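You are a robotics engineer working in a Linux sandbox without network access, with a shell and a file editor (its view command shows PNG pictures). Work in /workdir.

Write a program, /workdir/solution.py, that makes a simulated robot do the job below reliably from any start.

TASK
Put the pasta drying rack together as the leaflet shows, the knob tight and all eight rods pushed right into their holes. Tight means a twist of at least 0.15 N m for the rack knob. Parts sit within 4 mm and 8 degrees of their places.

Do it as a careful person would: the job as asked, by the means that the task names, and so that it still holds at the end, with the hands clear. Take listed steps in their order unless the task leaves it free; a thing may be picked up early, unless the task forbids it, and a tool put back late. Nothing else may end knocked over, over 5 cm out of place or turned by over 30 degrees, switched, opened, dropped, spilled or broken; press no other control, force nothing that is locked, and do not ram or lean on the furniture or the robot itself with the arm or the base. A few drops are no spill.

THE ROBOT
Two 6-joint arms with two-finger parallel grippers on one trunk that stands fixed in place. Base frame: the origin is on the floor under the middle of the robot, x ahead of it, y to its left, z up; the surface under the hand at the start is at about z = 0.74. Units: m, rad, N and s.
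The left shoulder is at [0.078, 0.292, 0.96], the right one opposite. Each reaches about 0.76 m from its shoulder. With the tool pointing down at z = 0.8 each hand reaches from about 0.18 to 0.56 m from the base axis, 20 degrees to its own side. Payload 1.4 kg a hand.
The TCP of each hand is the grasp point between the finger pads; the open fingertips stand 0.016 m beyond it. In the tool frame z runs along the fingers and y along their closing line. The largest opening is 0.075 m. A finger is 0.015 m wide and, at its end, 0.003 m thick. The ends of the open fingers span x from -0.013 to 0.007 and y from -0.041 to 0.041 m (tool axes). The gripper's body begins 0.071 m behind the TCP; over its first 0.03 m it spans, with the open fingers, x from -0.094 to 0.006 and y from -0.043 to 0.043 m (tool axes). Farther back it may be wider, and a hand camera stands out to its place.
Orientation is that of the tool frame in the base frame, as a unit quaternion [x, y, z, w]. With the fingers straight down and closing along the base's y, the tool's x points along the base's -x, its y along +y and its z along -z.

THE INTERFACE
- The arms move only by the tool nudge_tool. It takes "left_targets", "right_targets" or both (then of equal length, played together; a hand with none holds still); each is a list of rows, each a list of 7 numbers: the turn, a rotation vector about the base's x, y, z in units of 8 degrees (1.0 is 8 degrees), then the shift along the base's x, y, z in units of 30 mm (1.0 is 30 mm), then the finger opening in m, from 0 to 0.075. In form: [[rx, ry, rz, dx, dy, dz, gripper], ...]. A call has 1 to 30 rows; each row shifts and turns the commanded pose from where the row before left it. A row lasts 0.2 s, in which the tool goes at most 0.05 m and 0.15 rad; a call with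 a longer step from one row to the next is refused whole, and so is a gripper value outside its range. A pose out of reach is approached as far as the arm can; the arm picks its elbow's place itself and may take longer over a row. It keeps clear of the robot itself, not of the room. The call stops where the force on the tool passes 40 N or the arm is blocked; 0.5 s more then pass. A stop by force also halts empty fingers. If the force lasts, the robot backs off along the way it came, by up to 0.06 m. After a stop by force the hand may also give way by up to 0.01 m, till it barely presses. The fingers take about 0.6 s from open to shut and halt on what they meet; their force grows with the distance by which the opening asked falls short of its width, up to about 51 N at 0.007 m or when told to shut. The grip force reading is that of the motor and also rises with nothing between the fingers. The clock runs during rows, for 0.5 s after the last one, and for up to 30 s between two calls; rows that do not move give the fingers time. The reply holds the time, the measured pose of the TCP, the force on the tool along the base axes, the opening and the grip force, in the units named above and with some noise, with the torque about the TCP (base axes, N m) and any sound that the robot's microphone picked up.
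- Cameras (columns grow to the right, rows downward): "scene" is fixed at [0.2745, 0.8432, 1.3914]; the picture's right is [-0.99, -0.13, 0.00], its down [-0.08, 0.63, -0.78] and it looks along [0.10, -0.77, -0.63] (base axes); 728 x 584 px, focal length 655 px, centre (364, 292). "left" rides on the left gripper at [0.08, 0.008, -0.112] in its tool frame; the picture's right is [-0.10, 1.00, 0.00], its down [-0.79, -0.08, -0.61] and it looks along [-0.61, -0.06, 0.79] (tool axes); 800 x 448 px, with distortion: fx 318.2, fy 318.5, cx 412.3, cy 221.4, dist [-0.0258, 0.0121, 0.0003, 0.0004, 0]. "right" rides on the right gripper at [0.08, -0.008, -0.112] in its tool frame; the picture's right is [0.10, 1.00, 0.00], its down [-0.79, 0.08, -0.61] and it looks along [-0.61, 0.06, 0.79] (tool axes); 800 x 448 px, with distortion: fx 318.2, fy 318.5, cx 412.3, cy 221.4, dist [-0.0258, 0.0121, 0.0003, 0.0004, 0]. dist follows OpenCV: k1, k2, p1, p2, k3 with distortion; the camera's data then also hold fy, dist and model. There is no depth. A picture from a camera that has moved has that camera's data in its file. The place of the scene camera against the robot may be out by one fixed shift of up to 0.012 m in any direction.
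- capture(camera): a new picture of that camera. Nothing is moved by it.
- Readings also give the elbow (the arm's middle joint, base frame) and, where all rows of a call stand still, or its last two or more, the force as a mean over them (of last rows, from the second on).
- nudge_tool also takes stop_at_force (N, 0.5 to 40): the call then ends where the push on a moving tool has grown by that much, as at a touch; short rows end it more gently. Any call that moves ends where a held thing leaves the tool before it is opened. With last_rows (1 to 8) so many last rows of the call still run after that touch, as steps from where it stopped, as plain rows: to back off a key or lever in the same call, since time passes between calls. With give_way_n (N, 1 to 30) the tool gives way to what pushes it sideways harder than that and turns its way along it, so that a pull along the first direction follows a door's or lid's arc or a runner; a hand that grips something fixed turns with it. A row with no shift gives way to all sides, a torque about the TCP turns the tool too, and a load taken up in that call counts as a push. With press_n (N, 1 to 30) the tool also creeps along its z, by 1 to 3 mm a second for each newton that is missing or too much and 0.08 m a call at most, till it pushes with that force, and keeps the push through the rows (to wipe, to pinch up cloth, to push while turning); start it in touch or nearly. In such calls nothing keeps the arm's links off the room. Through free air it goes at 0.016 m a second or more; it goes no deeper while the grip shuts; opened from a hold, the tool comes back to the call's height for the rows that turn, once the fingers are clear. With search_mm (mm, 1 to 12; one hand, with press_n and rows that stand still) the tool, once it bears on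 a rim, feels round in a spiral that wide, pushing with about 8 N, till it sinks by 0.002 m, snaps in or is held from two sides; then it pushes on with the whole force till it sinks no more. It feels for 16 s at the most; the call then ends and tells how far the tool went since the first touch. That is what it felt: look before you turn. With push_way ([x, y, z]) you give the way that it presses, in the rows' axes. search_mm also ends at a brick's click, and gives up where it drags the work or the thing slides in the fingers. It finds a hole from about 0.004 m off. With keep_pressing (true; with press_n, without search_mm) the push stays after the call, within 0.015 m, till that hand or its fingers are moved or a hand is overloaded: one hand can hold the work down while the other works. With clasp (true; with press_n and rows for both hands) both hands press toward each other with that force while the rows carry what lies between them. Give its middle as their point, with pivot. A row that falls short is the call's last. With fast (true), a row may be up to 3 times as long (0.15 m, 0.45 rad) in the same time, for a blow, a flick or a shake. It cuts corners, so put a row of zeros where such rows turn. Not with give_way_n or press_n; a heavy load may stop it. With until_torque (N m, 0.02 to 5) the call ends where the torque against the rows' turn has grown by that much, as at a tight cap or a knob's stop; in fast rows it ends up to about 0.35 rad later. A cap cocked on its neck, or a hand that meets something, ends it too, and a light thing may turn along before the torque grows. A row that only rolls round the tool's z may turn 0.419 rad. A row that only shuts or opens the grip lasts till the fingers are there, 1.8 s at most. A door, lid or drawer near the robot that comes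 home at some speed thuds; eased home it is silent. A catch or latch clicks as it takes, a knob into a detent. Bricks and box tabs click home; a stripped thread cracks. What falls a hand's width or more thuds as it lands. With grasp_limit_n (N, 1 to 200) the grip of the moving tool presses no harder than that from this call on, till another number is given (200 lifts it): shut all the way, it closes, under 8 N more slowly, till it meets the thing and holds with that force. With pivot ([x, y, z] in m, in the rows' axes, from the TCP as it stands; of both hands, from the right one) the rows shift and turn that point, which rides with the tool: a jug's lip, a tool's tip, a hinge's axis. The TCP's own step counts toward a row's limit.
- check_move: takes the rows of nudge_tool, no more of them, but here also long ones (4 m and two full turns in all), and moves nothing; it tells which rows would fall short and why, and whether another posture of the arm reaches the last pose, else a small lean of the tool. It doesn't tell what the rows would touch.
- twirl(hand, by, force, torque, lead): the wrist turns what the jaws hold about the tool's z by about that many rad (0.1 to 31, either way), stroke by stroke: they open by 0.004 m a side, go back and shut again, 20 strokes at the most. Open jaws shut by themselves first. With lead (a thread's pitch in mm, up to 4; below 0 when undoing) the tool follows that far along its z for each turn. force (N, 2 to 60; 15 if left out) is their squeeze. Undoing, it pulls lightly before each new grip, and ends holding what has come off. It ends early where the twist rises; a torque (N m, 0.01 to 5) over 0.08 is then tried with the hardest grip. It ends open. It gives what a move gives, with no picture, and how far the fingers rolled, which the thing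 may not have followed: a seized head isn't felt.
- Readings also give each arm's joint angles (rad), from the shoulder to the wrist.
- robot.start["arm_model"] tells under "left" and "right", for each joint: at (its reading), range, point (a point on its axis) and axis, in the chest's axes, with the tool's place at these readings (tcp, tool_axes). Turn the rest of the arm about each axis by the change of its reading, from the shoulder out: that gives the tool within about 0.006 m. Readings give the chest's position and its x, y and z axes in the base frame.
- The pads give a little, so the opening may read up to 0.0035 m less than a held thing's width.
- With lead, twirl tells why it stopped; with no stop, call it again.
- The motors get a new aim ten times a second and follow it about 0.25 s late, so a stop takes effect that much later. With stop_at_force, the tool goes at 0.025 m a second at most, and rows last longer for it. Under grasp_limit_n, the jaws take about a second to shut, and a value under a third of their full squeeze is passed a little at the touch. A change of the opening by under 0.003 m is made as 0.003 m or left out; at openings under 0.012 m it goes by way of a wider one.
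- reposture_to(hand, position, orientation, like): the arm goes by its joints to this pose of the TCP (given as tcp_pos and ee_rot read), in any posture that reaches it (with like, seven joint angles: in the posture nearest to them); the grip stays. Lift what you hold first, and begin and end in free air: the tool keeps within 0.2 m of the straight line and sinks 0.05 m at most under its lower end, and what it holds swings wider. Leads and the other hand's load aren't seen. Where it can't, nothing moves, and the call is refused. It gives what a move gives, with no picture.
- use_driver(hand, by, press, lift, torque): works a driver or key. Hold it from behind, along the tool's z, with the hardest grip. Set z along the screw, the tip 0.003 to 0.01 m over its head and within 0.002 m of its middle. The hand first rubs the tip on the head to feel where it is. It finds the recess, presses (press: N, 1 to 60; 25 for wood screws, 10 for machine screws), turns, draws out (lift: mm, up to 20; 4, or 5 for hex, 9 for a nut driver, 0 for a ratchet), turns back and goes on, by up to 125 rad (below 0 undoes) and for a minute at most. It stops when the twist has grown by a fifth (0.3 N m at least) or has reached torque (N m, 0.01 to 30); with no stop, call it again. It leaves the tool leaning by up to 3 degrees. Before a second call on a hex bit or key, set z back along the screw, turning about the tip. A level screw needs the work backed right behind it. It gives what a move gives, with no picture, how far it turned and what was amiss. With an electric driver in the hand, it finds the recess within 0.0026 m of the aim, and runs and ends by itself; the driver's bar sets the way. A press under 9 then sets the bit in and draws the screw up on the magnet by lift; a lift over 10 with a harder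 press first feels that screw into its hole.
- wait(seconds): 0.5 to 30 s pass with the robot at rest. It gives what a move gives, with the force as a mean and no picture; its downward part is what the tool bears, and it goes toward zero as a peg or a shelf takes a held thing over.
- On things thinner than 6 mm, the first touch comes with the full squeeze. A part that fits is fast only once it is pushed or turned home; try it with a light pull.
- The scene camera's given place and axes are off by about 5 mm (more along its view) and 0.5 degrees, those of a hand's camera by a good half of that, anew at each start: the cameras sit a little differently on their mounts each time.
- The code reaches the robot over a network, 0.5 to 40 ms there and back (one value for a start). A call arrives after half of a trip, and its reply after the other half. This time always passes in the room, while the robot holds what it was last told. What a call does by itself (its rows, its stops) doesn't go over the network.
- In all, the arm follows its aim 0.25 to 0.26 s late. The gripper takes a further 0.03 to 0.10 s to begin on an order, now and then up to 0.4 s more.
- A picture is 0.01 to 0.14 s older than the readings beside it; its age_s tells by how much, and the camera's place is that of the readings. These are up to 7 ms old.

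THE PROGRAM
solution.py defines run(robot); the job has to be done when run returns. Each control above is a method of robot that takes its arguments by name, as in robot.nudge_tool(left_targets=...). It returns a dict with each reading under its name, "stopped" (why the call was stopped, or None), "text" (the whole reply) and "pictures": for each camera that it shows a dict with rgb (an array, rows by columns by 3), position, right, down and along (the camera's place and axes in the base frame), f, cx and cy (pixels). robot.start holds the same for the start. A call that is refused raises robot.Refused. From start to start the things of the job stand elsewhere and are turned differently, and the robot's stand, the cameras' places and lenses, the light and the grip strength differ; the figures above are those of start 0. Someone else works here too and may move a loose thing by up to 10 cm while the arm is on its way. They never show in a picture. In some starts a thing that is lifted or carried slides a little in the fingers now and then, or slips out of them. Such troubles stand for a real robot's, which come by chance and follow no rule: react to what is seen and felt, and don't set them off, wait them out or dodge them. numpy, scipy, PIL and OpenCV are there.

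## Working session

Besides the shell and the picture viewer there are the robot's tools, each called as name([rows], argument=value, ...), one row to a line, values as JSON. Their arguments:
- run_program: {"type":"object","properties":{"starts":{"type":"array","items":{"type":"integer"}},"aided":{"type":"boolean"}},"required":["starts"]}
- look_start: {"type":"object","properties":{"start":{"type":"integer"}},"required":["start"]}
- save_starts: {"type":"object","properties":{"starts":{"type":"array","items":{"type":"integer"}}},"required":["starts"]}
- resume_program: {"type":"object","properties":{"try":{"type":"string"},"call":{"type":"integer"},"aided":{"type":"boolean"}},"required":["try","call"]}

Start 0 reads:
t: 0.0
left_tcp_pos: [0.2756, 0.1838, 1.0263]
left_ee_rot: [0.001, 1.0, -0.001, -0.007]
left_wrist_force: [-0.4, 0.0, -0.4]
left_moment: [-0.03, -0.01, 0.01]
left_grip_width: 0.075
left_gripper_force: 0.1
left_joint angles: [0.415, 0.072, 0.0, 1.569, 1.511, 1.564, 0.414]
left_elbow: [0.096, 0.2841, 1.223]
right_tcp_pos: [0.2959, -0.4044, 0.9616]
right_ee_rot: [0.001, 1.0, -0.003, -0.004]
right_wrist_force: [0.4, -0.2, 0.5]
right_moment: [-0.02, -0.05, -0.01]
right_grip_width: 0.075
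right_gripper_force: 0.0
right_joint angles: [-0.353, 0.108, 0.0, 1.785, 1.251, 1.578, -0.353]
right_elbow: [0.106, -0.3171, 1.2221]
chest position: [-0.0001, -0.0, 0.9601]
chest axes: [[1.0, 0.0, 0.0], [0.0, 1.0, 0.0], [0.0, 0.0, 1.0]]
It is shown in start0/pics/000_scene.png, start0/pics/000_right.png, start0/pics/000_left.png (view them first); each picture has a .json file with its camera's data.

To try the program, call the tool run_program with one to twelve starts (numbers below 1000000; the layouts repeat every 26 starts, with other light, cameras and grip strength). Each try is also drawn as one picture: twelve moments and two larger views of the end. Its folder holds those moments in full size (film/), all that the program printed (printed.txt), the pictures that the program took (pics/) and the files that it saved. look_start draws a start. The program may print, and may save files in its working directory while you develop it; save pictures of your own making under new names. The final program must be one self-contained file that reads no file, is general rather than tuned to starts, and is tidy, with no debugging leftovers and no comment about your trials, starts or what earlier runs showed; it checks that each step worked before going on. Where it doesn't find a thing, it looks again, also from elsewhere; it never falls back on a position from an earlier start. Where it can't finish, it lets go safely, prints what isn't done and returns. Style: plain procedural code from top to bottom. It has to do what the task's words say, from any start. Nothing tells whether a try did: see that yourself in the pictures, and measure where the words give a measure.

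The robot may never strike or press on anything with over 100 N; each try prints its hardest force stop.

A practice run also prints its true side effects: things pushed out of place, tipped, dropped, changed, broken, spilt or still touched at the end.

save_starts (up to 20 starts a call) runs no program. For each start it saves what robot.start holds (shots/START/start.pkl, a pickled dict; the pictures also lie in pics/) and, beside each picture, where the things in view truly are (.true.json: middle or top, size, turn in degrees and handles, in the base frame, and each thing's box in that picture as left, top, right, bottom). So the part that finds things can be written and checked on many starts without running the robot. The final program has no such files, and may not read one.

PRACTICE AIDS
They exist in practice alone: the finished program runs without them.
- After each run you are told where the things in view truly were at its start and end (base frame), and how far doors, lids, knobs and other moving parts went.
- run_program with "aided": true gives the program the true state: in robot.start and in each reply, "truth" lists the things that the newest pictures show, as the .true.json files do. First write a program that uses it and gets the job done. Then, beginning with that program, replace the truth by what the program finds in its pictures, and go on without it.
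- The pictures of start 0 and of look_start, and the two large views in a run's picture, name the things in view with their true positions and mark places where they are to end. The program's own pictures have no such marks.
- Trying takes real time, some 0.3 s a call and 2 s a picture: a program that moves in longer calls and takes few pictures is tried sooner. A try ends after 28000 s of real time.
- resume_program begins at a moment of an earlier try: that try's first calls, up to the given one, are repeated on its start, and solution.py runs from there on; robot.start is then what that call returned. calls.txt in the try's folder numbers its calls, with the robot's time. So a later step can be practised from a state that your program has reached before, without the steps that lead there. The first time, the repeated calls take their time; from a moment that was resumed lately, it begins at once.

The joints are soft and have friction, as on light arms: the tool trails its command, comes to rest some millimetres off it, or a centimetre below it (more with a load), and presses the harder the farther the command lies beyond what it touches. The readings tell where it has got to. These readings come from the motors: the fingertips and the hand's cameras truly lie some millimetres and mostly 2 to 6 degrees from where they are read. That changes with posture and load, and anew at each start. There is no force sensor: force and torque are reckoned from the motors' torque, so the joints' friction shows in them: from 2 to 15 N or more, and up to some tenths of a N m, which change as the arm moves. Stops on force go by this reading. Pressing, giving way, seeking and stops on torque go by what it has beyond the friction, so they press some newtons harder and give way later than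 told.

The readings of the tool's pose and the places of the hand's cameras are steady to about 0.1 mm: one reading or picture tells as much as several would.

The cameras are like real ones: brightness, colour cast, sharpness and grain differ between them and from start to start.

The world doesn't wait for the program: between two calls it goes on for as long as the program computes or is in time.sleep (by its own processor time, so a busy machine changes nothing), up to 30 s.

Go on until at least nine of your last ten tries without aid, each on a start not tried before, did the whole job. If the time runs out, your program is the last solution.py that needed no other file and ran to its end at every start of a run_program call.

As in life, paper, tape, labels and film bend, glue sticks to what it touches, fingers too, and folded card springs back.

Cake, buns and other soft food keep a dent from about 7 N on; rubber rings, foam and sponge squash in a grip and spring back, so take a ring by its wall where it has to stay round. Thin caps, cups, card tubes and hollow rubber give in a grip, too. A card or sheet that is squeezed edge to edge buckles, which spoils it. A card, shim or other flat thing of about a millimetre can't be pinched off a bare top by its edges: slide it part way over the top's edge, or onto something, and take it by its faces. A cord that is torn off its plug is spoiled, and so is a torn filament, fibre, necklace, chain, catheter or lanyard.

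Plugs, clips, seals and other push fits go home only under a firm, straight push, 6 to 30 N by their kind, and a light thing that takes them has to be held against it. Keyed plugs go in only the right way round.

```bash
cd /workdir; ls -laR . | head -50; cat start0/pics/*.json; nproc; free -g; python3 -V
```

```text
.:
total 16
drwxr-xr-x  4 agent agent 4096 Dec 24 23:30 .
drwxr-xr-x 22 root  root  4096 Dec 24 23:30 ..
drwxr-xr-x  2 agent agent 4096 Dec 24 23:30 pics
drwxr-xr-x  3 agent agent 4096 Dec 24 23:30 start0

./pics:
total 8
drwxr-xr-x 2 agent agent 4096 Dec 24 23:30 .
drwxr-xr-x 4 agent agent 4096 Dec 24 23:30 ..

./start0:
total 12
drwxr-xr-x 3 agent agent 4096 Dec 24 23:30 .
drwxr-xr-x 4 agent agent 4096 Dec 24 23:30 ..
drwxr-xr-x 2 agent agent 4096 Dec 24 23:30 pics

./start0/pics:
total 1540
drwxr-xr-x 2 agent agent   4096 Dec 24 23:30 .
drwxr-xr-x 3 agent agent   4096 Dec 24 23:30 ..
-rw-r--r-- 1 agent agent    278 Jan  1  1970 000_left.json
-rw-r--r-- 1 agent agent 549708 Jan  1  1970 000_left.png
-rw-r--r-- 1 agent agent    275 Jan  1  1970 000_right.json
-rw-r--r-- 1 agent agent 373205 Jan  1  1970 000_right.png
-rw-r--r-- 1 agent agent    196 Jan  1  1970 000_scene.json
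-rw-r--r-- 1 agent agent 626507 Jan  1  1970 000_scene.png
{"position": [0.1974, 0.1932, 1.1395], "right": [0.1017, 0.9948, -0.0052], "down": [0.7953, -0.0782, 0.6011], "along": [0.5976, -0.0653, -0.7991], "f": 318.2, "cx": 412.3, "cy": 221.4, "fy": 318.5, "dist": [-0.0258, 0.0121, 0.0003, 0.0004, 0], "model": "radial", "age_s": 0.024}{"position": [0.2172, -0.412, 1.0739], "right": [-0.0947, 0.9955, -0.0055], "down": [0.7921, 0.0787, 0.6052], "along": [0.6029, 0.053, -0.796], "f": 318.2, "cx": 412.3, "cy": 221.4, "fy": 318.5, "dist": [-0.0258, 0.0121, 0.0003, 0.0004, 0], "model": "radial", "age_s": 0.037}{"position": [0.2745, 0.8432, 1.3914], "right": [-0.9921, -0.1251, 0.0], "down": [-0.0791, 0.627, -0.775], "along": [0.097, -0.7689, -0.6319], "f": 655.4, "cx": 364.0, "cy": 292.0, "age_s": 0.051}2
               total        used        free      shared  buff/cache   available
Mem:               3           0           3           0           0           3
Swap:              0           0           0
Python 3.13.15
```

View /workdir/start0/pics/000_scene.png

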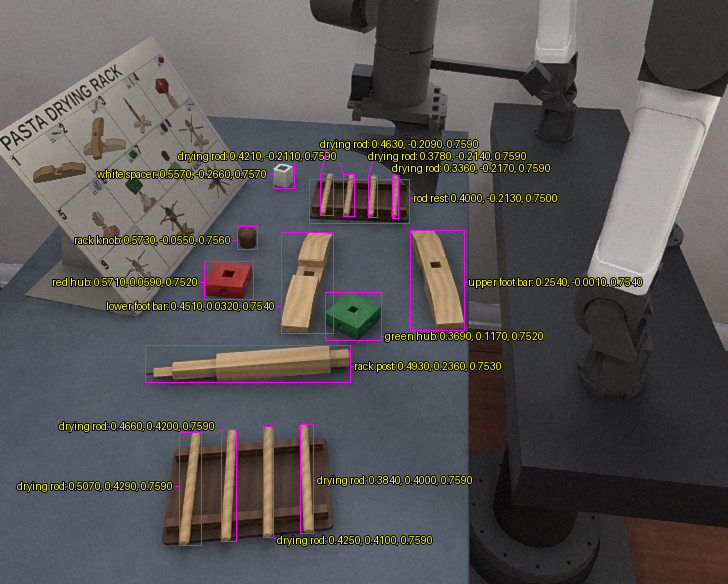

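View /workdir/start0/pics/000_right.png

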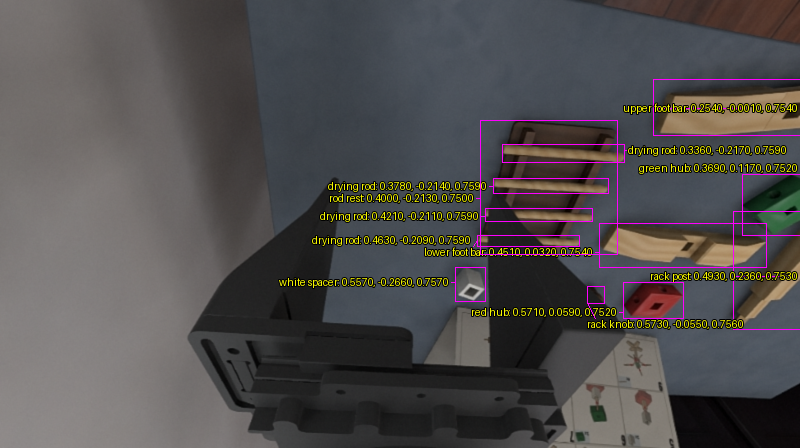

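View /workdir/start0/pics/000_left.png

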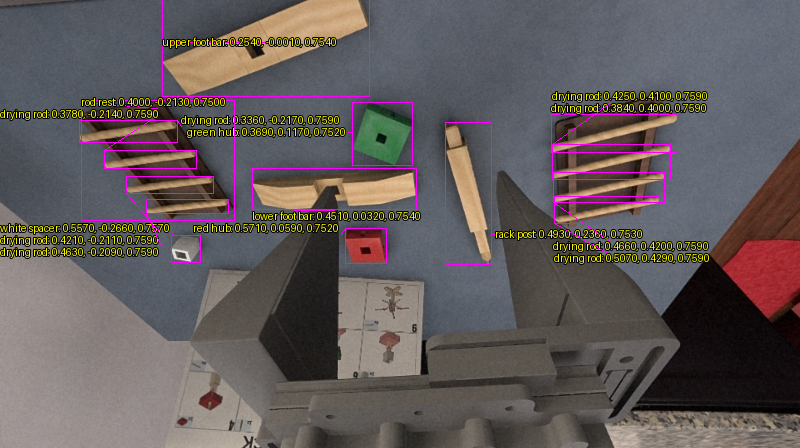

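save_starts(starts=[0,1,2,3,4,5,6,7,8,9,10,11,12,13,14,15,16,17,18,19])

```text
shots/0: start.pkl, pics/000_scene.true.json, pics/000_right.true.json, pics/000_left.true.json
shots/1: start.pkl, pics/000_scene.true.json, pics/000_right.true.json, pics/000_left.true.json
shots/2: start.pkl, pics/000_scene.true.json, pics/000_right.true.json, pics/000_left.true.json
shots/3: start.pkl, pics/000_scene.true.json, pics/000_right.true.json, pics/000_left.true.json
shots/4: start.pkl, pics/000_scene.true.json, pics/000_right.true.json, pics/000_left.true.json
shots/5: start.pkl, pics/000_scene.true.json, pics/000_right.true.json, pics/000_left.true.json
shots/6: start.pkl, pics/000_scene.true.json, pics/000_right.true.json, pics/000_left.true.json
shots/7: start.pkl, pics/000_scene.true.json, pics/000_right.true.json, pics/000_left.true.json
shots/8: start.pkl, pics/000_scene.true.json, pics/000_right.true.json, pics/000_left.true.json
shots/9: start.pkl, pics/000_scene.true.json, pics/000_right.true.json, pics/000_left.true.json
shots/10: start.pkl, pics/000_scene.true.json, pics/000_right.true.json, pics/000_left.true.json
shots/11: start.pkl, pics/000_scene.true.json, pics/000_right.true.json, pics/000_left.true.json
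shots/12: start.pkl, pics/000_scene.true.json, pics/000_right.true.json, pics/000_left.true.json
shots/13: start.pkl, pics/000_scene.true.json, pics/000_right.true.json, pics/000_left.true.json
shots/14: start.pkl, pics/000_scene.true.json, pics/000_right.true.json, pics/000_left.true.json
shots/15: start.pkl, pics/000_scene.true.json, pics/000_right.true.json, pics/000_left.true.json
shots/16: start.pkl, pics/000_scene.true.json, pics/000_right.true.json, pics/000_left.true.json
shots/17: start.pkl, pics/000_scene.true.json, pics/000_right.true.json, pics/000_left.true.json
shots/18: start.pkl, pics/000_scene.true.json, pics/000_right.true.json, pics/000_left.true.json
shots/19: start.pkl, pics/000_scene.true.json, pics/000_right.true.json, pics/000_left.true.json
```

save_starts(starts=[20,21,22,23,24,25])

```text
shots/20: start.pkl, pics/000_scene.true.json, pics/000_right.true.json, pics/000_left.true.json
shots/21: start.pkl, pics/000_scene.true.json, pics/000_right.true.json, pics/000_left.true.json
shots/22: start.pkl, pics/000_scene.true.json, pics/000_right.true.json, pics/000_left.true.json
shots/23: start.pkl, pics/000_scene.true.json, pics/000_right.true.json, pics/000_left.true.json
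shots/24: start.pkl, pics/000_scene.true.json, pics/000_right.true.json, pics/000_left.true.json
shots/25: start.pkl, pics/000_scene.true.json, pics/000_right.true.json, pics/000_left.true.json
```

```bash
cd /workdir; ls shots/0 shots/0/pics; cat shots/0/pics/000_scene.true.json; python3 -c "
import pickle,pprint
d=pickle.load(open('shots/0/start.pkl','rb'))
for k,v in d.items():
    if k=='pictures':
        for c,p in v.items(): print(c,{a:(b if a!='rgb' else b.shape) for a,b in p.items()})
    else: print(k,':',v)
"; pip list 2>/dev/null
```

```text
shots/0:
pics
start.pkl

shots/0/pics:
000_left.json
000_left.png
000_left.true.json
000_right.json
000_right.png
000_right.true.json
000_scene.json
000_scene.png
000_scene.true.json
{"time_s": 0.0, "things": [{"name": "lower foot bar", "centre": [0.451, 0.032, 0.754], "size": [0.24, 0.04, 0.028], "yaw": -89.0, "tilt": 0, "foot_top_z": [0.74, 0.768], "box": [281, 232, 333, 333]}, {"name": "upper foot bar", "centre": [0.254, -0.001, 0.754], "size": [0.24, 0.04, 0.028], "yaw": 103.0, "tilt": 0, "foot_top_z": [0.74, 0.768], "box": [410, 230, 464, 330]}, {"name": "rack post", "centre": [0.493, 0.236, 0.753], "size": [0.026, 0.026, 0.27], "yaw": -76.0, "tilt": 90, "foot_top_z": [0.74, 0.766], "box": [145, 345, 350, 382]}, {"name": "red hub", "centre": [0.571, 0.059, 0.752], "size": [0.059, 0.059, 0.024], "yaw": -180.0, "tilt": 0, "foot_top_z": [0.74, 0.764], "box": [204, 261, 253, 299]}, {"name": "white spacer", "centre": [0.557, -0.266, 0.757], "size": [0.028, 0.028, 0.034], "yaw": 160.0, "tilt": 0, "foot_top_z": [0.74, 0.774], "box": [273, 163, 294, 188]}, {"name": "green hub", "centre": [0.369, 0.117, 0.752], "size": [0.059, 0.059, 0.024], "yaw": 152.0, "tilt": 0, "foot_top_z": [0.74, 0.764], "box": [325, 292, 381, 340]},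 {"name": "drying rod", "centre": [0.384, 0.4, 0.759], "size": [0.14, 0.01, 0.01], "yaw": -77.0, "tilt": 5, "foot_top_z": [0.754, 0.764], "box": [300, 424, 313, 533]}, {"name": "drying rod", "centre": [0.425, 0.41, 0.759], "size": [0.14, 0.01, 0.01], "yaw": -77.0, "tilt": 5, "foot_top_z": [0.754, 0.764], "box": [263, 426, 273, 537]}, {"name": "drying rod", "centre": [0.466, 0.42, 0.759], "size": [0.14, 0.01, 0.01], "yaw": -77.0, "tilt": 5, "foot_top_z": [0.754, 0.764], "box": [221, 429, 236, 541]}, {"name": "drying rod", "centre": [0.507, 0.429, 0.759], "size": [0.14, 0.01, 0.01], "yaw": -77.0, "tilt": 5, "foot_top_z": [0.754, 0.764], "box": [179, 432, 201, 545]}, {"name": "drying rod", "centre": [0.336, -0.217, 0.759], "size": [0.14, 0.01, 0.01], "yaw": -86.0, "tilt": 5, "foot_top_z": [0.754, 0.764], "box": [392, 175, 398, 218]}, {"name": "drying rod", "centre": [0.378, -0.214, 0.759], "size": [0.14, 0.01, 0.01], "yaw": -86.0, "tilt": 5, "foot_top_z": [0.754, 0.764], "box": [368, 175, 377, 217]}, {"name": "drying rod", "centre": [0.421, -0.211, 0.759], "size": [0.14, 0.01, 0.01], "yaw": -86.0, "tilt": 5, "foot_top_z": [0.754, 0.764], "box": [343, 174, 354, 216]}, {"name": "drying rod", "centre": [0.463, -0.209, 0.759], "size": [0.14, 0.01, 0.01], "yaw": -86.0, "tilt": 5, "foot_top_z": [0.754, 0.764], "box": [320, 173, 333, 215]}, {"name": "rack knob", "centre": [0.573, -0.055, 0.756], "size": [0.032, 0.031, 0.032], "yaw": -94.0, "tilt": 0, "foot_top_z": [0.74, 0.772], "box": [237, 226, 257, 249]}, {"name": "rod rest", "centre": [0.4, -0.213, 0.75], "size": [0.12, 0.18, 0.02], "yaw": -86.0, "tilt": 0, "foot_top_z": [0.74, 0.76], "box": [309, 179, 409, 223]}]}stopped : None
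text : t: 0.0
left_tcp_pos: [0.2756, 0.1838, 1.0263]
left_ee_rot: [0.001, 1.0, -0.001, -0.007]
left_wrist_force: [-0.4, 0.0, -0.4]
left_moment: [-0.03, -0.01, 0.01]
left_grip_width: 0.075
left_gripper_force: 0.1
left_joint angles: [0.415, 0.072, 0.0, 1.569, 1.511, 1.564, 0.414]
left_elbow: [0.096, 0.2841, 1.223]
right_tcp_pos: [0.2959, -0.4044, 0.9616]
right_ee_rot: [0.001, 1.0, -0.003, -0.004]
right_wrist_force: [0.4, -0.2, 0.5]
right_moment: [-0.02, -0.05, -0.01]
right_grip_width: 0.075
right_gripper_force: 0.0
right_joint angles: [-0.353, 0.108, 0.0, 1.785, 1.251, 1.578, -0.353]
right_elbow: [0.106, -0.3171, 1.2221]
chest position: [-0.0001, -0.0, 0.9601]
chest axes: [[1.0, 0.0, 0.0], [0.0, 1.0, 0.0], [0.0, 0.0, 1.0]]
t : 0.0
left_tcp_pos : [0.2756, 0.1838, 1.0263]
left_ee_rot : [0.001, 1.0, -0.001, -0.007]
left_wrist_force : [-0.4, 0.0, -0.4]
left_moment : [-0.03, -0.01, 0.01]
left_grip_width : 0.075
left_gripper_force : 0.1
left_joint angles : [0.415, 0.072, 0.0, 1.569, 1.511, 1.564, 0.414]
left_elbow : [0.096, 0.2841, 1.223]
right_tcp_pos : [0.2959, -0.4044, 0.9616]
right_ee_rot : [0.001, 1.0, -0.003, -0.004]
right_wrist_force : [0.4, -0.2, 0.5]
right_moment : [-0.02, -0.05, -0.01]
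right_grip_width : 0.075
right_gripper_force : 0.0
right_joint angles : [-0.353, 0.108, 0.0, 1.785, 1.251, 1.578, -0.353]
right_elbow : [0.106, -0.3171, 1.2221]
chest position : [-0.0001, -0.0, 0.9601]
chest axes : [[1.0, 0.0, 0.0], [0.0, 1.0, 0.0], [0.0, 0.0, 1.0]]
scene {'position': array([0.2745, 0.8432, 1.3914]), 'right': array([-0.9921, -0.1251,  0.    ]), 'down': array([-0.0791,  0.627 , -0.775 ]), 'along': array([ 0.097 , -0.7689, -0.6319]), 'f': 655.4, 'cx': 364.0, 'cy': 292.0, 'age_s': 0.051, 'rgb': (584, 728, 3)}
right {'position': array([ 0.2172, -0.412 ,  1.0739]), 'right': array([-0.0947,  0.9955, -0.0055]), 'down': array([0.7921, 0.0787, 0.6052]), 'along': array([ 0.6029,  0.053 , -0.796 ]), 'f': 318.2, 'cx': 412.3, 'cy': 221.4, 'fy': 318.5, 'dist': array([-0.0258,  0.0121,  0.0003,  0.0004,  0.    ]), 'model': 'radial', 'age_s': 0.037, 'rgb': (448, 800, 3)}
left {'position': array([0.1974, 0.1932, 1.1395]), 'right': array([ 0.1017,  0.9948, -0.0052]), 'down': array([ 0.7953, -0.0782,  0.6011]), 'along': array([ 0.5976, -0.0653, -0.7991]), 'f': 318.2, 'cx': 412.3, 'cy': 221.4, 'fy': 318.5, 'dist': array([-0.0258,  0.0121,  0.0003,  0.0004,  0.    ]), 'model': 'radial', 'age_s': 0.024, 'rgb': (448, 800, 3)}
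arm_model : {'left': {'at': [0.41591, 0.07138, 0.0, 1.5694, 1.51215, 1.56312, 0.41364], 'range': [[-2.58309, 3.01942], [-1.53589, 2.05949], [0.0, 0.0], [0.03491, 3.05433], [-1.53589, 1.53589], [0.03491, 3.10669], [-2.05949, 2.05949]], 'point': [[0.06, 0.3, -0.0409], [0.0783, 0.2919, 0.0], [0.0783, 0.2919, 0.0], [0.0955, 0.2843, 0.2633], [0.3229, 0.1838, 0.306], [0.3583, 0.1682, 0.2316], [0.3217, 0.1841, 0.1967]], 'axis': [[0.0, 0.0, -1.0], [0.4041, 0.9147, 0.0], [0.0, 0.0, 0.0], [0.4041, 0.9147, 0.0], [0.4041, 0.9147, 0.0], [0.9147, -0.404, -0.0115], [0.0136, 0.0025, 0.9999]], 'slides': [False, False, False, False, False, False, False], 'tcp': [0.2759, 0.1839, 0.0663], 'tool_axes': [[-0.9999, 0.0023, 0.0136], [0.0022, 1.0, -0.0025], [-0.0136, -0.0025, -0.9999]]}, 'right': {'at': [-0.35325, 0.10838, 0.0, 1.786, 1.25227, 1.57795, -0.35238], 'range': [[-2.58309, 3.01942], [-1.53589, 2.05949], [0.0, 0.0], [0.03491, 3.05433], [-1.53589, 1.53589], [0.03491, 3.10669], [-2.05949, 2.05949]], 'point': [[0.06, -0.3, -0.0409], [0.0788, -0.3069, 0.0], [0.0788, -0.3069, 0.0], [0.1056, -0.3168, 0.2625], [0.3414, -0.4037, 0.2415], [0.3781, -0.4173, 0.1673], [0.3408, -0.4038, 0.1322]], 'axis': [[0.0, 0.0, 1.0], [0.346, 0.9382, 0.0], [0.0, 0.0, 0.0], [0.346, 0.9382, 0.0], [0.346, 0.9382, 0.0], [-0.9382, 0.346, 0.0049], [-0.0071, -0.0051, -1.0]], 'slides': [False, False, False, False, False, False, False], 'tcp': [0.2959, -0.4044, 0.0015], 'tool_axes': [[-1.0, 0.0009, 0.0071], [0.0009, 1.0, -0.0051], [-0.0071, -0.0051, -1.0]]}}
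```

View /workdir/shots/0/pics/000_scene.png

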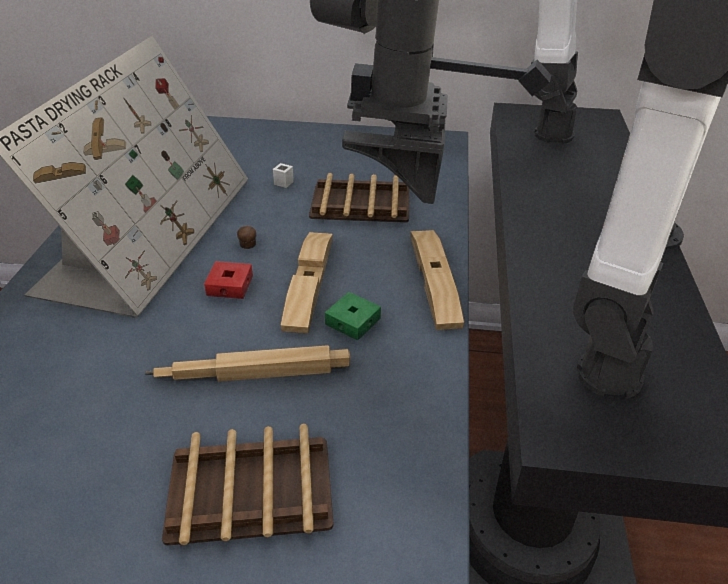

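```bash
cd /workdir; mkdir -p tmp; python3 -c "
import json,pickle
from PIL import Image
import numpy as np
for s in range(26):
    seen={}
    for c in ['scene','left','right']:
        for t in json.load(open(f'shots/{s}/pics/000_{c}.true.json'))['things']:
            seen[(t['name'],tuple(t['centre']))]=t
    d=pickle.load(open(f'shots/{s}/start.pkl','rb'))
    print('START',s,d['left_tcp_pos'],d['right_tcp_pos'],d['pictures']['scene']['position'],d['chest position'])
    print('   ',' | '.join(f\"{t['name']} {t['centre'][0]:.3f},{t['centre'][1]:.3f},{t['centre'][2]:.3f} y{t['yaw']:.0f}\" for k,t in sorted(seen.items()) if t['name']!='drying rod'))
    if s<8: print('   ',{t['name']:t['size'] for k,t in sorted(seen.items())})
for k in range(3):
    W=Image.new('RGB',(728*3,584*3))
    for i in range(9):
        s=k*9+i
        if s<26: W.paste(Image.open(f'shots/{s}/pics/000_scene.png'),((i%3)*728,(i//3)*584))
    W.save(f'tmp/m{k}.png')
"
```

```text
START 0 [0.2756, 0.1838, 1.0263] [0.2959, -0.4044, 0.9616] [0.2745 0.8432 1.3914] [-0.0001, -0.0, 0.9601]
    green hub 0.369,0.117,0.752 y152 | lower foot bar 0.451,0.032,0.754 y-89 | rack knob 0.573,-0.055,0.756 y-94 | rack post 0.493,0.236,0.753 y-76 | red hub 0.571,0.059,0.752 y-180 | rod rest 0.400,-0.213,0.750 y-86 | upper foot bar 0.254,-0.001,0.754 y103 | white spacer 0.557,-0.266,0.757 y160
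    {'drying rod': [0.14, 0.01, 0.01], 'green hub': [0.059, 0.059, 0.024], 'lower foot bar': [0.24, 0.04, 0.028], 'rack knob': [0.032, 0.031, 0.032], 'rack post': [0.026, 0.026, 0.27], 'red hub': [0.059, 0.059, 0.024], 'rod rest': [0.12, 0.18, 0.02], 'upper foot bar': [0.24, 0.04, 0.028], 'white spacer': [0.028, 0.028, 0.034]}
START 1 [0.3205, 0.2293, 0.9627] [0.2948, -0.4085, 0.9621] [0.1801 0.7727 1.4877] [-0.0, -0.0001, 0.9598]
    green hub 0.548,-0.142,0.752 y-143 | lower foot bar 0.412,0.089,0.754 y94 | rack knob 0.641,-0.115,0.756 y172 | rack post 0.388,0.266,0.753 y-91 | red hub 0.292,-0.140,0.752 y172 | rod rest 0.353,-0.285,0.750 y-94 | upper foot bar 0.327,0.030,0.754 y-90 | white spacer 0.505,-0.027,0.757 y60
    {'drying rod': [0.14, 0.01, 0.01], 'green hub': [0.059, 0.059, 0.024], 'lower foot bar': [0.24, 0.04, 0.028], 'rack knob': [0.032, 0.031, 0.032], 'rack post': [0.026, 0.026, 0.27], 'red hub': [0.059, 0.059, 0.024], 'rod rest': [0.12, 0.18, 0.02], 'upper foot bar': [0.24, 0.04, 0.028], 'white spacer': [0.028, 0.028, 0.034]}
START 2 [0.3016, 0.1476, 0.9644] [0.2754, -0.444, 0.9952] [0.1236 0.6925 1.5006] [0.0, -0.0, 0.9599]
    green hub 0.586,-0.060,0.752 y-176 | lower foot bar 0.445,0.007,0.754 y61 | rack knob 0.645,-0.238,0.756 y5 | rack post 0.488,0.188,0.753 y-96 | red hub 0.597,-0.168,0.752 y-103 | rod rest 0.419,-0.371,0.750 y-77 | upper foot bar 0.320,-0.129,0.754 y-96 | white spacer 0.400,-0.234,0.757 y22
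    {'drying rod': [0.14, 0.01, 0.01], 'green hub': [0.059, 0.059, 0.024], 'lower foot bar': [0.24, 0.04, 0.028], 'rack knob': [0.032, 0.031, 0.032], 'rack post': [0.026, 0.026, 0.27], 'red hub': [0.059, 0.059, 0.024], 'rod rest': [0.12, 0.18, 0.02], 'upper foot bar': [0.24, 0.04, 0.028], 'white spacer': [0.028, 0.028, 0.034]}
START 3 [0.29, 0.1685, 0.9876] [0.3518, -0.1773, 0.9638] [ 0.2051 -0.6068  1.656 ] [0.0, -0.0001, 0.9601]
    green hub 0.613,-0.061,0.752 y-156 | lower foot bar 0.500,0.038,0.754 y-6 | rack knob 0.538,-0.243,0.756 y-18 | rack post 0.536,0.122,0.753 y-95 | red hub 0.468,-0.213,0.752 y-93 | rod rest 0.452,0.334,0.750 y-100 | upper foot bar 0.325,-0.072,0.754 y82 | white spacer 0.695,-0.236,0.757 y167
    {'drying rod': [0.14, 0.01, 0.01], 'green hub': [0.059, 0.059, 0.024], 'lower foot bar': [0.24, 0.04, 0.028], 'rack knob': [0.032, 0.031, 0.032], 'rack post': [0.026, 0.026, 0.27], 'red hub': [0.059, 0.059, 0.024], 'rod rest': [0.12, 0.18, 0.02], 'upper foot bar': [0.24, 0.04, 0.028], 'white spacer': [0.028, 0.028, 0.034]}
START 4 [0.3133, 0.1194, 0.9627] [0.3031, -0.1394, 1.0161] [0.2887 0.7329 1.4079] [-0.0, 0.0, 0.96]
    green hub 0.616,0.000,0.752 y20 | lower foot bar 0.507,-0.070,0.754 y-83 | rack knob 0.579,-0.146,0.756 y156 | rack post 0.456,0.168,0.753 y-76 | red hub 0.494,-0.268,0.752 y-145 | rod rest 0.508,0.326,0.750 y-101 | upper foot bar 0.367,-0.021,0.754 y-91 | white spacer 0.692,-0.365,0.757 y123
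    {'drying rod': [0.14, 0.01, 0.01], 'green hub': [0.059, 0.059, 0.024], 'lower foot bar': [0.24, 0.04, 0.028], 'rack knob': [0.032, 0.031, 0.032], 'rack post': [0.026, 0.026, 0.27], 'red hub': [0.059, 0.059, 0.024], 'rod rest': [0.12, 0.18, 0.02], 'upper foot bar': [0.24, 0.04, 0.028], 'white spacer': [0.028, 0.028, 0.034]}
START 5 [0.3095, 0.1259, 0.9634] [0.2645, -0.462, 0.9853] [ 0.3284 -0.6453  1.6316] [0.0, -0.0, 0.9599]
    green hub 0.752,-0.314,0.752 y-91 | lower foot bar 0.491,-0.120,0.754 y92 | rack knob 0.554,-0.348,0.756 y5 | rack post 0.513,0.175,0.753 y-101 | red hub 0.573,0.038,0.752 y134 | rod rest 0.429,-0.431,0.750 y-93 | upper foot bar 0.405,-0.113,0.754 y-94 | white spacer 0.571,-0.115,0.757 y-55
    {'drying rod': [0.14, 0.01, 0.01], 'green hub': [0.059, 0.059, 0.024], 'lower foot bar': [0.24, 0.04, 0.028], 'rack knob': [0.032, 0.031, 0.032], 'rack post': [0.026, 0.026, 0.27], 'red hub': [0.059, 0.059, 0.024], 'rod rest': [0.12, 0.18, 0.02], 'upper foot bar': [0.24, 0.04, 0.028], 'white spacer': [0.028, 0.028, 0.034]}
START 6 [0.2346, 0.4916, 1.0192] [0.3196, -0.0944, 0.9641] [0.2676 0.6332 1.6509] [-0.0001, -0.0002, 0.96]
    green hub 0.653,0.059,0.752 y59 | lower foot bar 0.552,0.181,0.754 y9 | rack knob 0.563,-0.132,0.756 y12 | rack post 0.447,0.251,0.753 y-90 | red hub 0.672,-0.251,0.752 y58 | rod rest 0.404,-0.347,0.750 y-85 | upper foot bar 0.394,-0.008,0.754 y81 | white spacer 0.268,-0.198,0.757 y85
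    {'drying rod': [0.14, 0.01, 0.01], 'green hub': [0.059, 0.059, 0.024], 'lower foot bar': [0.24, 0.04, 0.028], 'rack knob': [0.032, 0.031, 0.032], 'rack post': [0.026, 0.026, 0.27], 'red hub': [0.059, 0.059, 0.024], 'rod rest': [0.12, 0.18, 0.02], 'upper foot bar': [0.24, 0.04, 0.028], 'white spacer': [0.028, 0.028, 0.034]}
START 7 [0.2992, 0.1473, 1.0179] [0.3134, -0.1115, 0.9638] [ 0.1216 -0.6465  1.477 ] [0.0001, 0.0001, 0.96]
    green hub 0.753,-0.257,0.752 y-123 | lower foot bar 0.572,0.023,0.754 y2 | rack knob 0.634,-0.224,0.756 y-101 | rack post 0.403,0.233,0.753 y-104 | red hub 0.616,-0.122,0.752 y-57 | rod rest 0.497,-0.307,0.750 y-87 | upper foot bar 0.478,0.137,0.754 y1 | white spacer 0.387,-0.095,0.757 y171
    {'drying rod': [0.14, 0.01, 0.01], 'green hub': [0.059, 0.059, 0.024], 'lower foot bar': [0.24, 0.04, 0.028], 'rack knob': [0.032, 0.031, 0.032], 'rack post': [0.026, 0.026, 0.27], 'red hub': [0.059, 0.059, 0.024], 'rod rest': [0.12, 0.18, 0.02], 'upper foot bar': [0.24, 0.04, 0.028], 'white spacer': [0.028, 0.028, 0.034]}
START 8 [0.3, 0.146, 0.9634] [0.3104, -0.1206, 0.964] [0.1469 1.36   1.9237] [0.0001, -0.0002, 0.9602]
    green hub 0.628,-0.189,0.752 y-33 | lower foot bar 0.594,0.026,0.754 y-166 | rack knob 0.634,-0.344,0.756 y130 | rack post 0.503,0.235,0.753 y-103 | red hub 0.506,-0.154,0.752 y35 | rod rest 0.434,-0.343,0.750 y-115 | upper foot bar 0.402,0.050,0.754 y-98 | white spacer 0.490,-0.067,0.757 y-55
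START 9 [0.316, 0.1058, 0.9643] [0.2794, -0.1831, 1.0079] [ 0.2436 -0.6841  1.6543] [-0.0001, -0.0001, 0.9602]
    green hub 0.626,-0.214,0.752 y-157 | lower foot bar 0.370,-0.069,0.754 y95 | rack knob 0.644,-0.321,0.756 y136 | rack post 0.462,0.110,0.753 y-91 | red hub 0.395,-0.318,0.752 y-85 | rod rest 0.527,0.267,0.750 y-70 | upper foot bar 0.500,-0.058,0.754 y-81 | white spacer 0.703,-0.057,0.757 y160
START 10 [0.2224, 0.5016, 1.0] [0.2909, -0.415, 0.9589] [0.2876 0.702  1.6121] [-0.0001, -0.0, 0.96]
    green hub 0.672,-0.226,0.752 y43 | lower foot bar 0.535,0.069,0.754 y-91 | rack knob 0.639,-0.029,0.756 y6 | rack post 0.535,0.243,0.753 y-90 | red hub 0.641,0.089,0.752 y99 | rod rest 0.481,-0.249,0.750 y-100 | upper foot bar 0.426,0.059,0.754 y77 | white spacer 0.341,-0.234,0.757 y-48
START 11 [0.2703, 0.0439, 1.0031] [0.3405, -0.1977, 0.9631] [0.0832 0.9425 1.5728] [0.0001, 0.0, 0.9599]
    green hub 0.325,-0.176,0.752 y-138 | lower foot bar 0.507,-0.181,0.754 y175 | rack knob 0.666,-0.314,0.756 y59 | rack post 0.500,0.084,0.753 y-91 | red hub 0.350,-0.294,0.752 y108 | rod rest 0.494,-0.453,0.750 y-85 | upper foot bar 0.446,-0.071,0.754 y-9 | white spacer 0.346,-0.442,0.757 y-148
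START 12 [0.2577, 0.0925, 1.0097] [0.3514, -0.1803, 0.9636] [-0.0359  1.2549  1.8236] [0.0001, -0.0, 0.9601]
    green hub 0.390,-0.281,0.752 y-7 | lower foot bar 0.480,-0.113,0.754 y-98 | rack knob 0.609,-0.242,0.756 y164 | rack post 0.418,0.157,0.753 y-91 | red hub 0.330,0.020,0.752 y40 | rod rest 0.380,-0.443,0.750 y-119 | upper foot bar 0.599,-0.006,0.754 y72 | white spacer 0.304,-0.168,0.757 y-70
START 13 [0.232, 0.5004, 0.992] [0.2882, -0.4245, 0.9611] [0.296  0.6942 1.6071] [0.0, -0.0, 0.9599]
    green hub 0.699,-0.118,0.752 y96 | lower foot bar 0.579,0.060,0.754 y-106 | rack knob 0.692,0.039,0.756 y-5 | rack post 0.576,0.310,0.753 y-93 | red hub 0.498,-0.159,0.752 y-91 | rod rest 0.489,-0.282,0.750 y-90 | upper foot bar 0.436,0.053,0.754 y-97 | white spacer 0.719,0.118,0.757 y-144
START 14 [0.2899, 0.166, 0.9838] [0.3234, -0.0843, 0.9638] [0.3847 0.764  1.4721] [0.0001, -0.0, 0.9601]
    green hub 0.406,0.153,0.752 y-173 | lower foot bar 0.572,-0.025,0.754 y42 | rack knob 0.585,-0.177,0.756 y-104 | rack post 0.416,0.242,0.753 y-86 | red hub 0.405,-0.008,0.752 y150 | rod rest 0.432,0.385,0.750 y-79 | upper foot bar 0.298,-0.006,0.754 y-90 | white spacer 0.415,-0.086,0.757 y-160
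START 15 [0.3352, 0.2118, 0.9853] [0.2924, -0.4134, 0.9916] [0.1832 1.0577 1.707 ] [-0.0001, 0.0, 0.9602]
    green hub 0.530,-0.039,0.752 y-70 | lower foot bar 0.605,0.135,0.754 y91 | rack knob 0.723,-0.114,0.756 y63 | rack post 0.529,0.311,0.753 y-90 | red hub 0.610,-0.177,0.752 y-115 | rod rest 0.432,-0.237,0.750 y-113 | upper foot bar 0.439,0.110,0.754 y89 | white spacer 0.691,0.167,0.757 y135
START 16 [0.3355, 0.2078, 0.9634] [0.2794, -0.4396, 1.0067] [0.1155 1.4181 1.806 ] [0.0, 0.0001, 0.9599]
    green hub 0.654,-0.308,0.752 y-74 | lower foot bar 0.593,0.043,0.754 y102 | rack knob 0.516,-0.129,0.756 y-74 | rack post 0.412,0.236,0.753 y-85 | red hub 0.360,-0.180,0.752 y100 | rod rest 0.436,0.377,0.750 y-56 | upper foot bar 0.485,0.029,0.754 y-77 | white spacer 0.516,-0.193,0.757 y5
START 17 [0.2867, 0.4261, 0.9622] [0.3617, -0.225, 0.9628] [ 0.1429 -0.1726  1.83  ] [0.0002, 0.0001, 0.9598]
    green hub 0.402,-0.029,0.752 y-64 | lower foot bar 0.443,-0.143,0.754 y-164 | rack knob 0.563,-0.250,0.756 y68 | rack post 0.461,0.118,0.753 y-80 | red hub 0.335,-0.281,0.752 y-11 | rod rest 0.416,-0.443,0.750 y-105 | upper foot bar 0.276,-0.059,0.754 y91 | white spacer 0.592,-0.363,0.757 y-1
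START 18 [0.2639, 0.0766, 1.01] [0.3353, -0.2074, 0.9635] [-0.3959  0.6848  2.1627] [-0.0001, 0.0001, 0.9599]
    green hub 0.570,-0.115,0.752 y-177 | lower foot bar 0.458,-0.119,0.754 y-97 | rack knob 0.639,-0.073,0.756 y83 | rack post 0.475,0.140,0.753 y-84 | red hub 0.365,-0.268,0.752 y-111 | rod rest 0.387,-0.440,0.750 y-127 | upper foot bar 0.324,-0.029,0.754 y78 | white spacer 0.594,0.046,0.757 y154
START 19 [0.321, 0.0914, 0.9655] [0.2408, -0.4861, 1.0161] [0.2784 0.6856 1.9112] [0.0001, -0.0001, 0.96]
    green hub 0.738,-0.400,0.752 y8 | lower foot bar 0.549,-0.093,0.754 y81 | rack knob 0.656,-0.127,0.756 y34 | rack post 0.581,0.138,0.753 y-86 | red hub 0.618,-0.286,0.752 y136 | rod rest 0.479,0.267,0.750 y-73 | upper foot bar 0.451,-0.161,0.754 y88 | white spacer 0.786,-0.263,0.757 y11
START 20 [0.2897, 0.1646, 1.0269] [0.3208, -0.0946, 0.9638] [ 0.3586 -0.6315  1.5505] [0.0001, 0.0001, 0.9601]
    green hub 0.541,-0.134,0.752 y30 | lower foot bar 0.665,-0.015,0.754 y112 | rack knob 0.691,-0.218,0.756 y159 | rack post 0.478,0.210,0.753 y-93 | red hub 0.390,-0.151,0.752 y152 | rod rest 0.489,-0.311,0.750 y-127 | upper foot bar 0.462,0.018,0.754 y-27 | white spacer 0.328,-0.239,0.757 y-63
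START 21 [0.3425, 0.1967, 0.9636] [0.2786, -0.4427, 0.9615] [-0.1361  1.0022  1.5466] [0.0, -0.0001, 0.9598]
    green hub 0.700,-0.081,0.752 y46 | lower foot bar 0.559,0.014,0.754 y-90 | rack knob 0.674,-0.178,0.756 y117 | rack post 0.454,0.198,0.753 y-105 | red hub 0.357,-0.196,0.752 y-24 | rod rest 0.534,0.396,0.750 y-75 | upper foot bar 0.407,0.003,0.754 y64 | white spacer 0.660,0.084,0.757 y-107
START 22 [0.3187, 0.0937, 0.9644] [0.2374, -0.4886, 0.9619] [-0.3289  0.7103  2.2271] [-0.0, 0.0001, 0.96]
    green hub 0.385,-0.323,0.752 y129 | lower foot bar 0.382,-0.125,0.754 y-91 | rack knob 0.568,-0.326,0.756 y-90 | rack post 0.419,0.080,0.753 y-81 | red hub 0.473,-0.200,0.752 y-154 | rod rest 0.361,-0.479,0.750 y-64 | upper foot bar 0.297,-0.181,0.754 y-92 | white spacer 0.576,-0.396,0.757 y179
START 23 [0.3514, 0.1762, 0.9635] [0.307, -0.1291, 1.0065] [ 0.0973 -0.6514  1.5824] [0.0, 0.0, 0.9599]
    green hub 0.397,-0.149,0.752 y-100 | lower foot bar 0.476,-0.009,0.754 y37 | rack knob 0.615,-0.216,0.756 y69 | rack post 0.480,0.116,0.753 y-92 | red hub 0.512,-0.173,0.752 y-165 | rod rest 0.382,0.309,0.750 y-88 | upper foot bar 0.306,-0.054,0.754 y-95 | white spacer 0.618,-0.109,0.757 y164
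START 24 [0.2725, 0.4465, 1.0008] [0.2517, -0.48, 0.962] [-0.5453  0.8254  1.9876] [-0.0002, 0.0001, 0.9601]
    green hub 0.647,-0.060,0.752 y20 | lower foot bar 0.528,-0.076,0.754 y-94 | rack knob 0.673,-0.210,0.756 y-159 | rack post 0.541,0.159,0.753 y-94 | red hub 0.694,-0.395,0.752 y-115 | rod rest 0.461,-0.316,0.750 y-89 | upper foot bar 0.374,-0.028,0.754 y77 | white spacer 0.487,0.076,0.757 y-6
START 25 [0.3301, 0.2963, 0.9628] [0.2996, -0.3974, 0.9622] [0.1281 0.7616 1.54  ] [0.0001, -0.0002, 0.9601]
    green hub 0.583,0.090,0.752 y-125 | lower foot bar 0.424,0.060,0.754 y105 | rack knob 0.554,-0.164,0.756 y-89 | rack post 0.436,0.281,0.753 y-100 | red hub 0.312,-0.103,0.752 y-165 | rod rest 0.413,0.475,0.750 y-80 | upper foot bar 0.316,0.084,0.754 y-84 | white spacer 0.521,-0.074,0.757 y42
```

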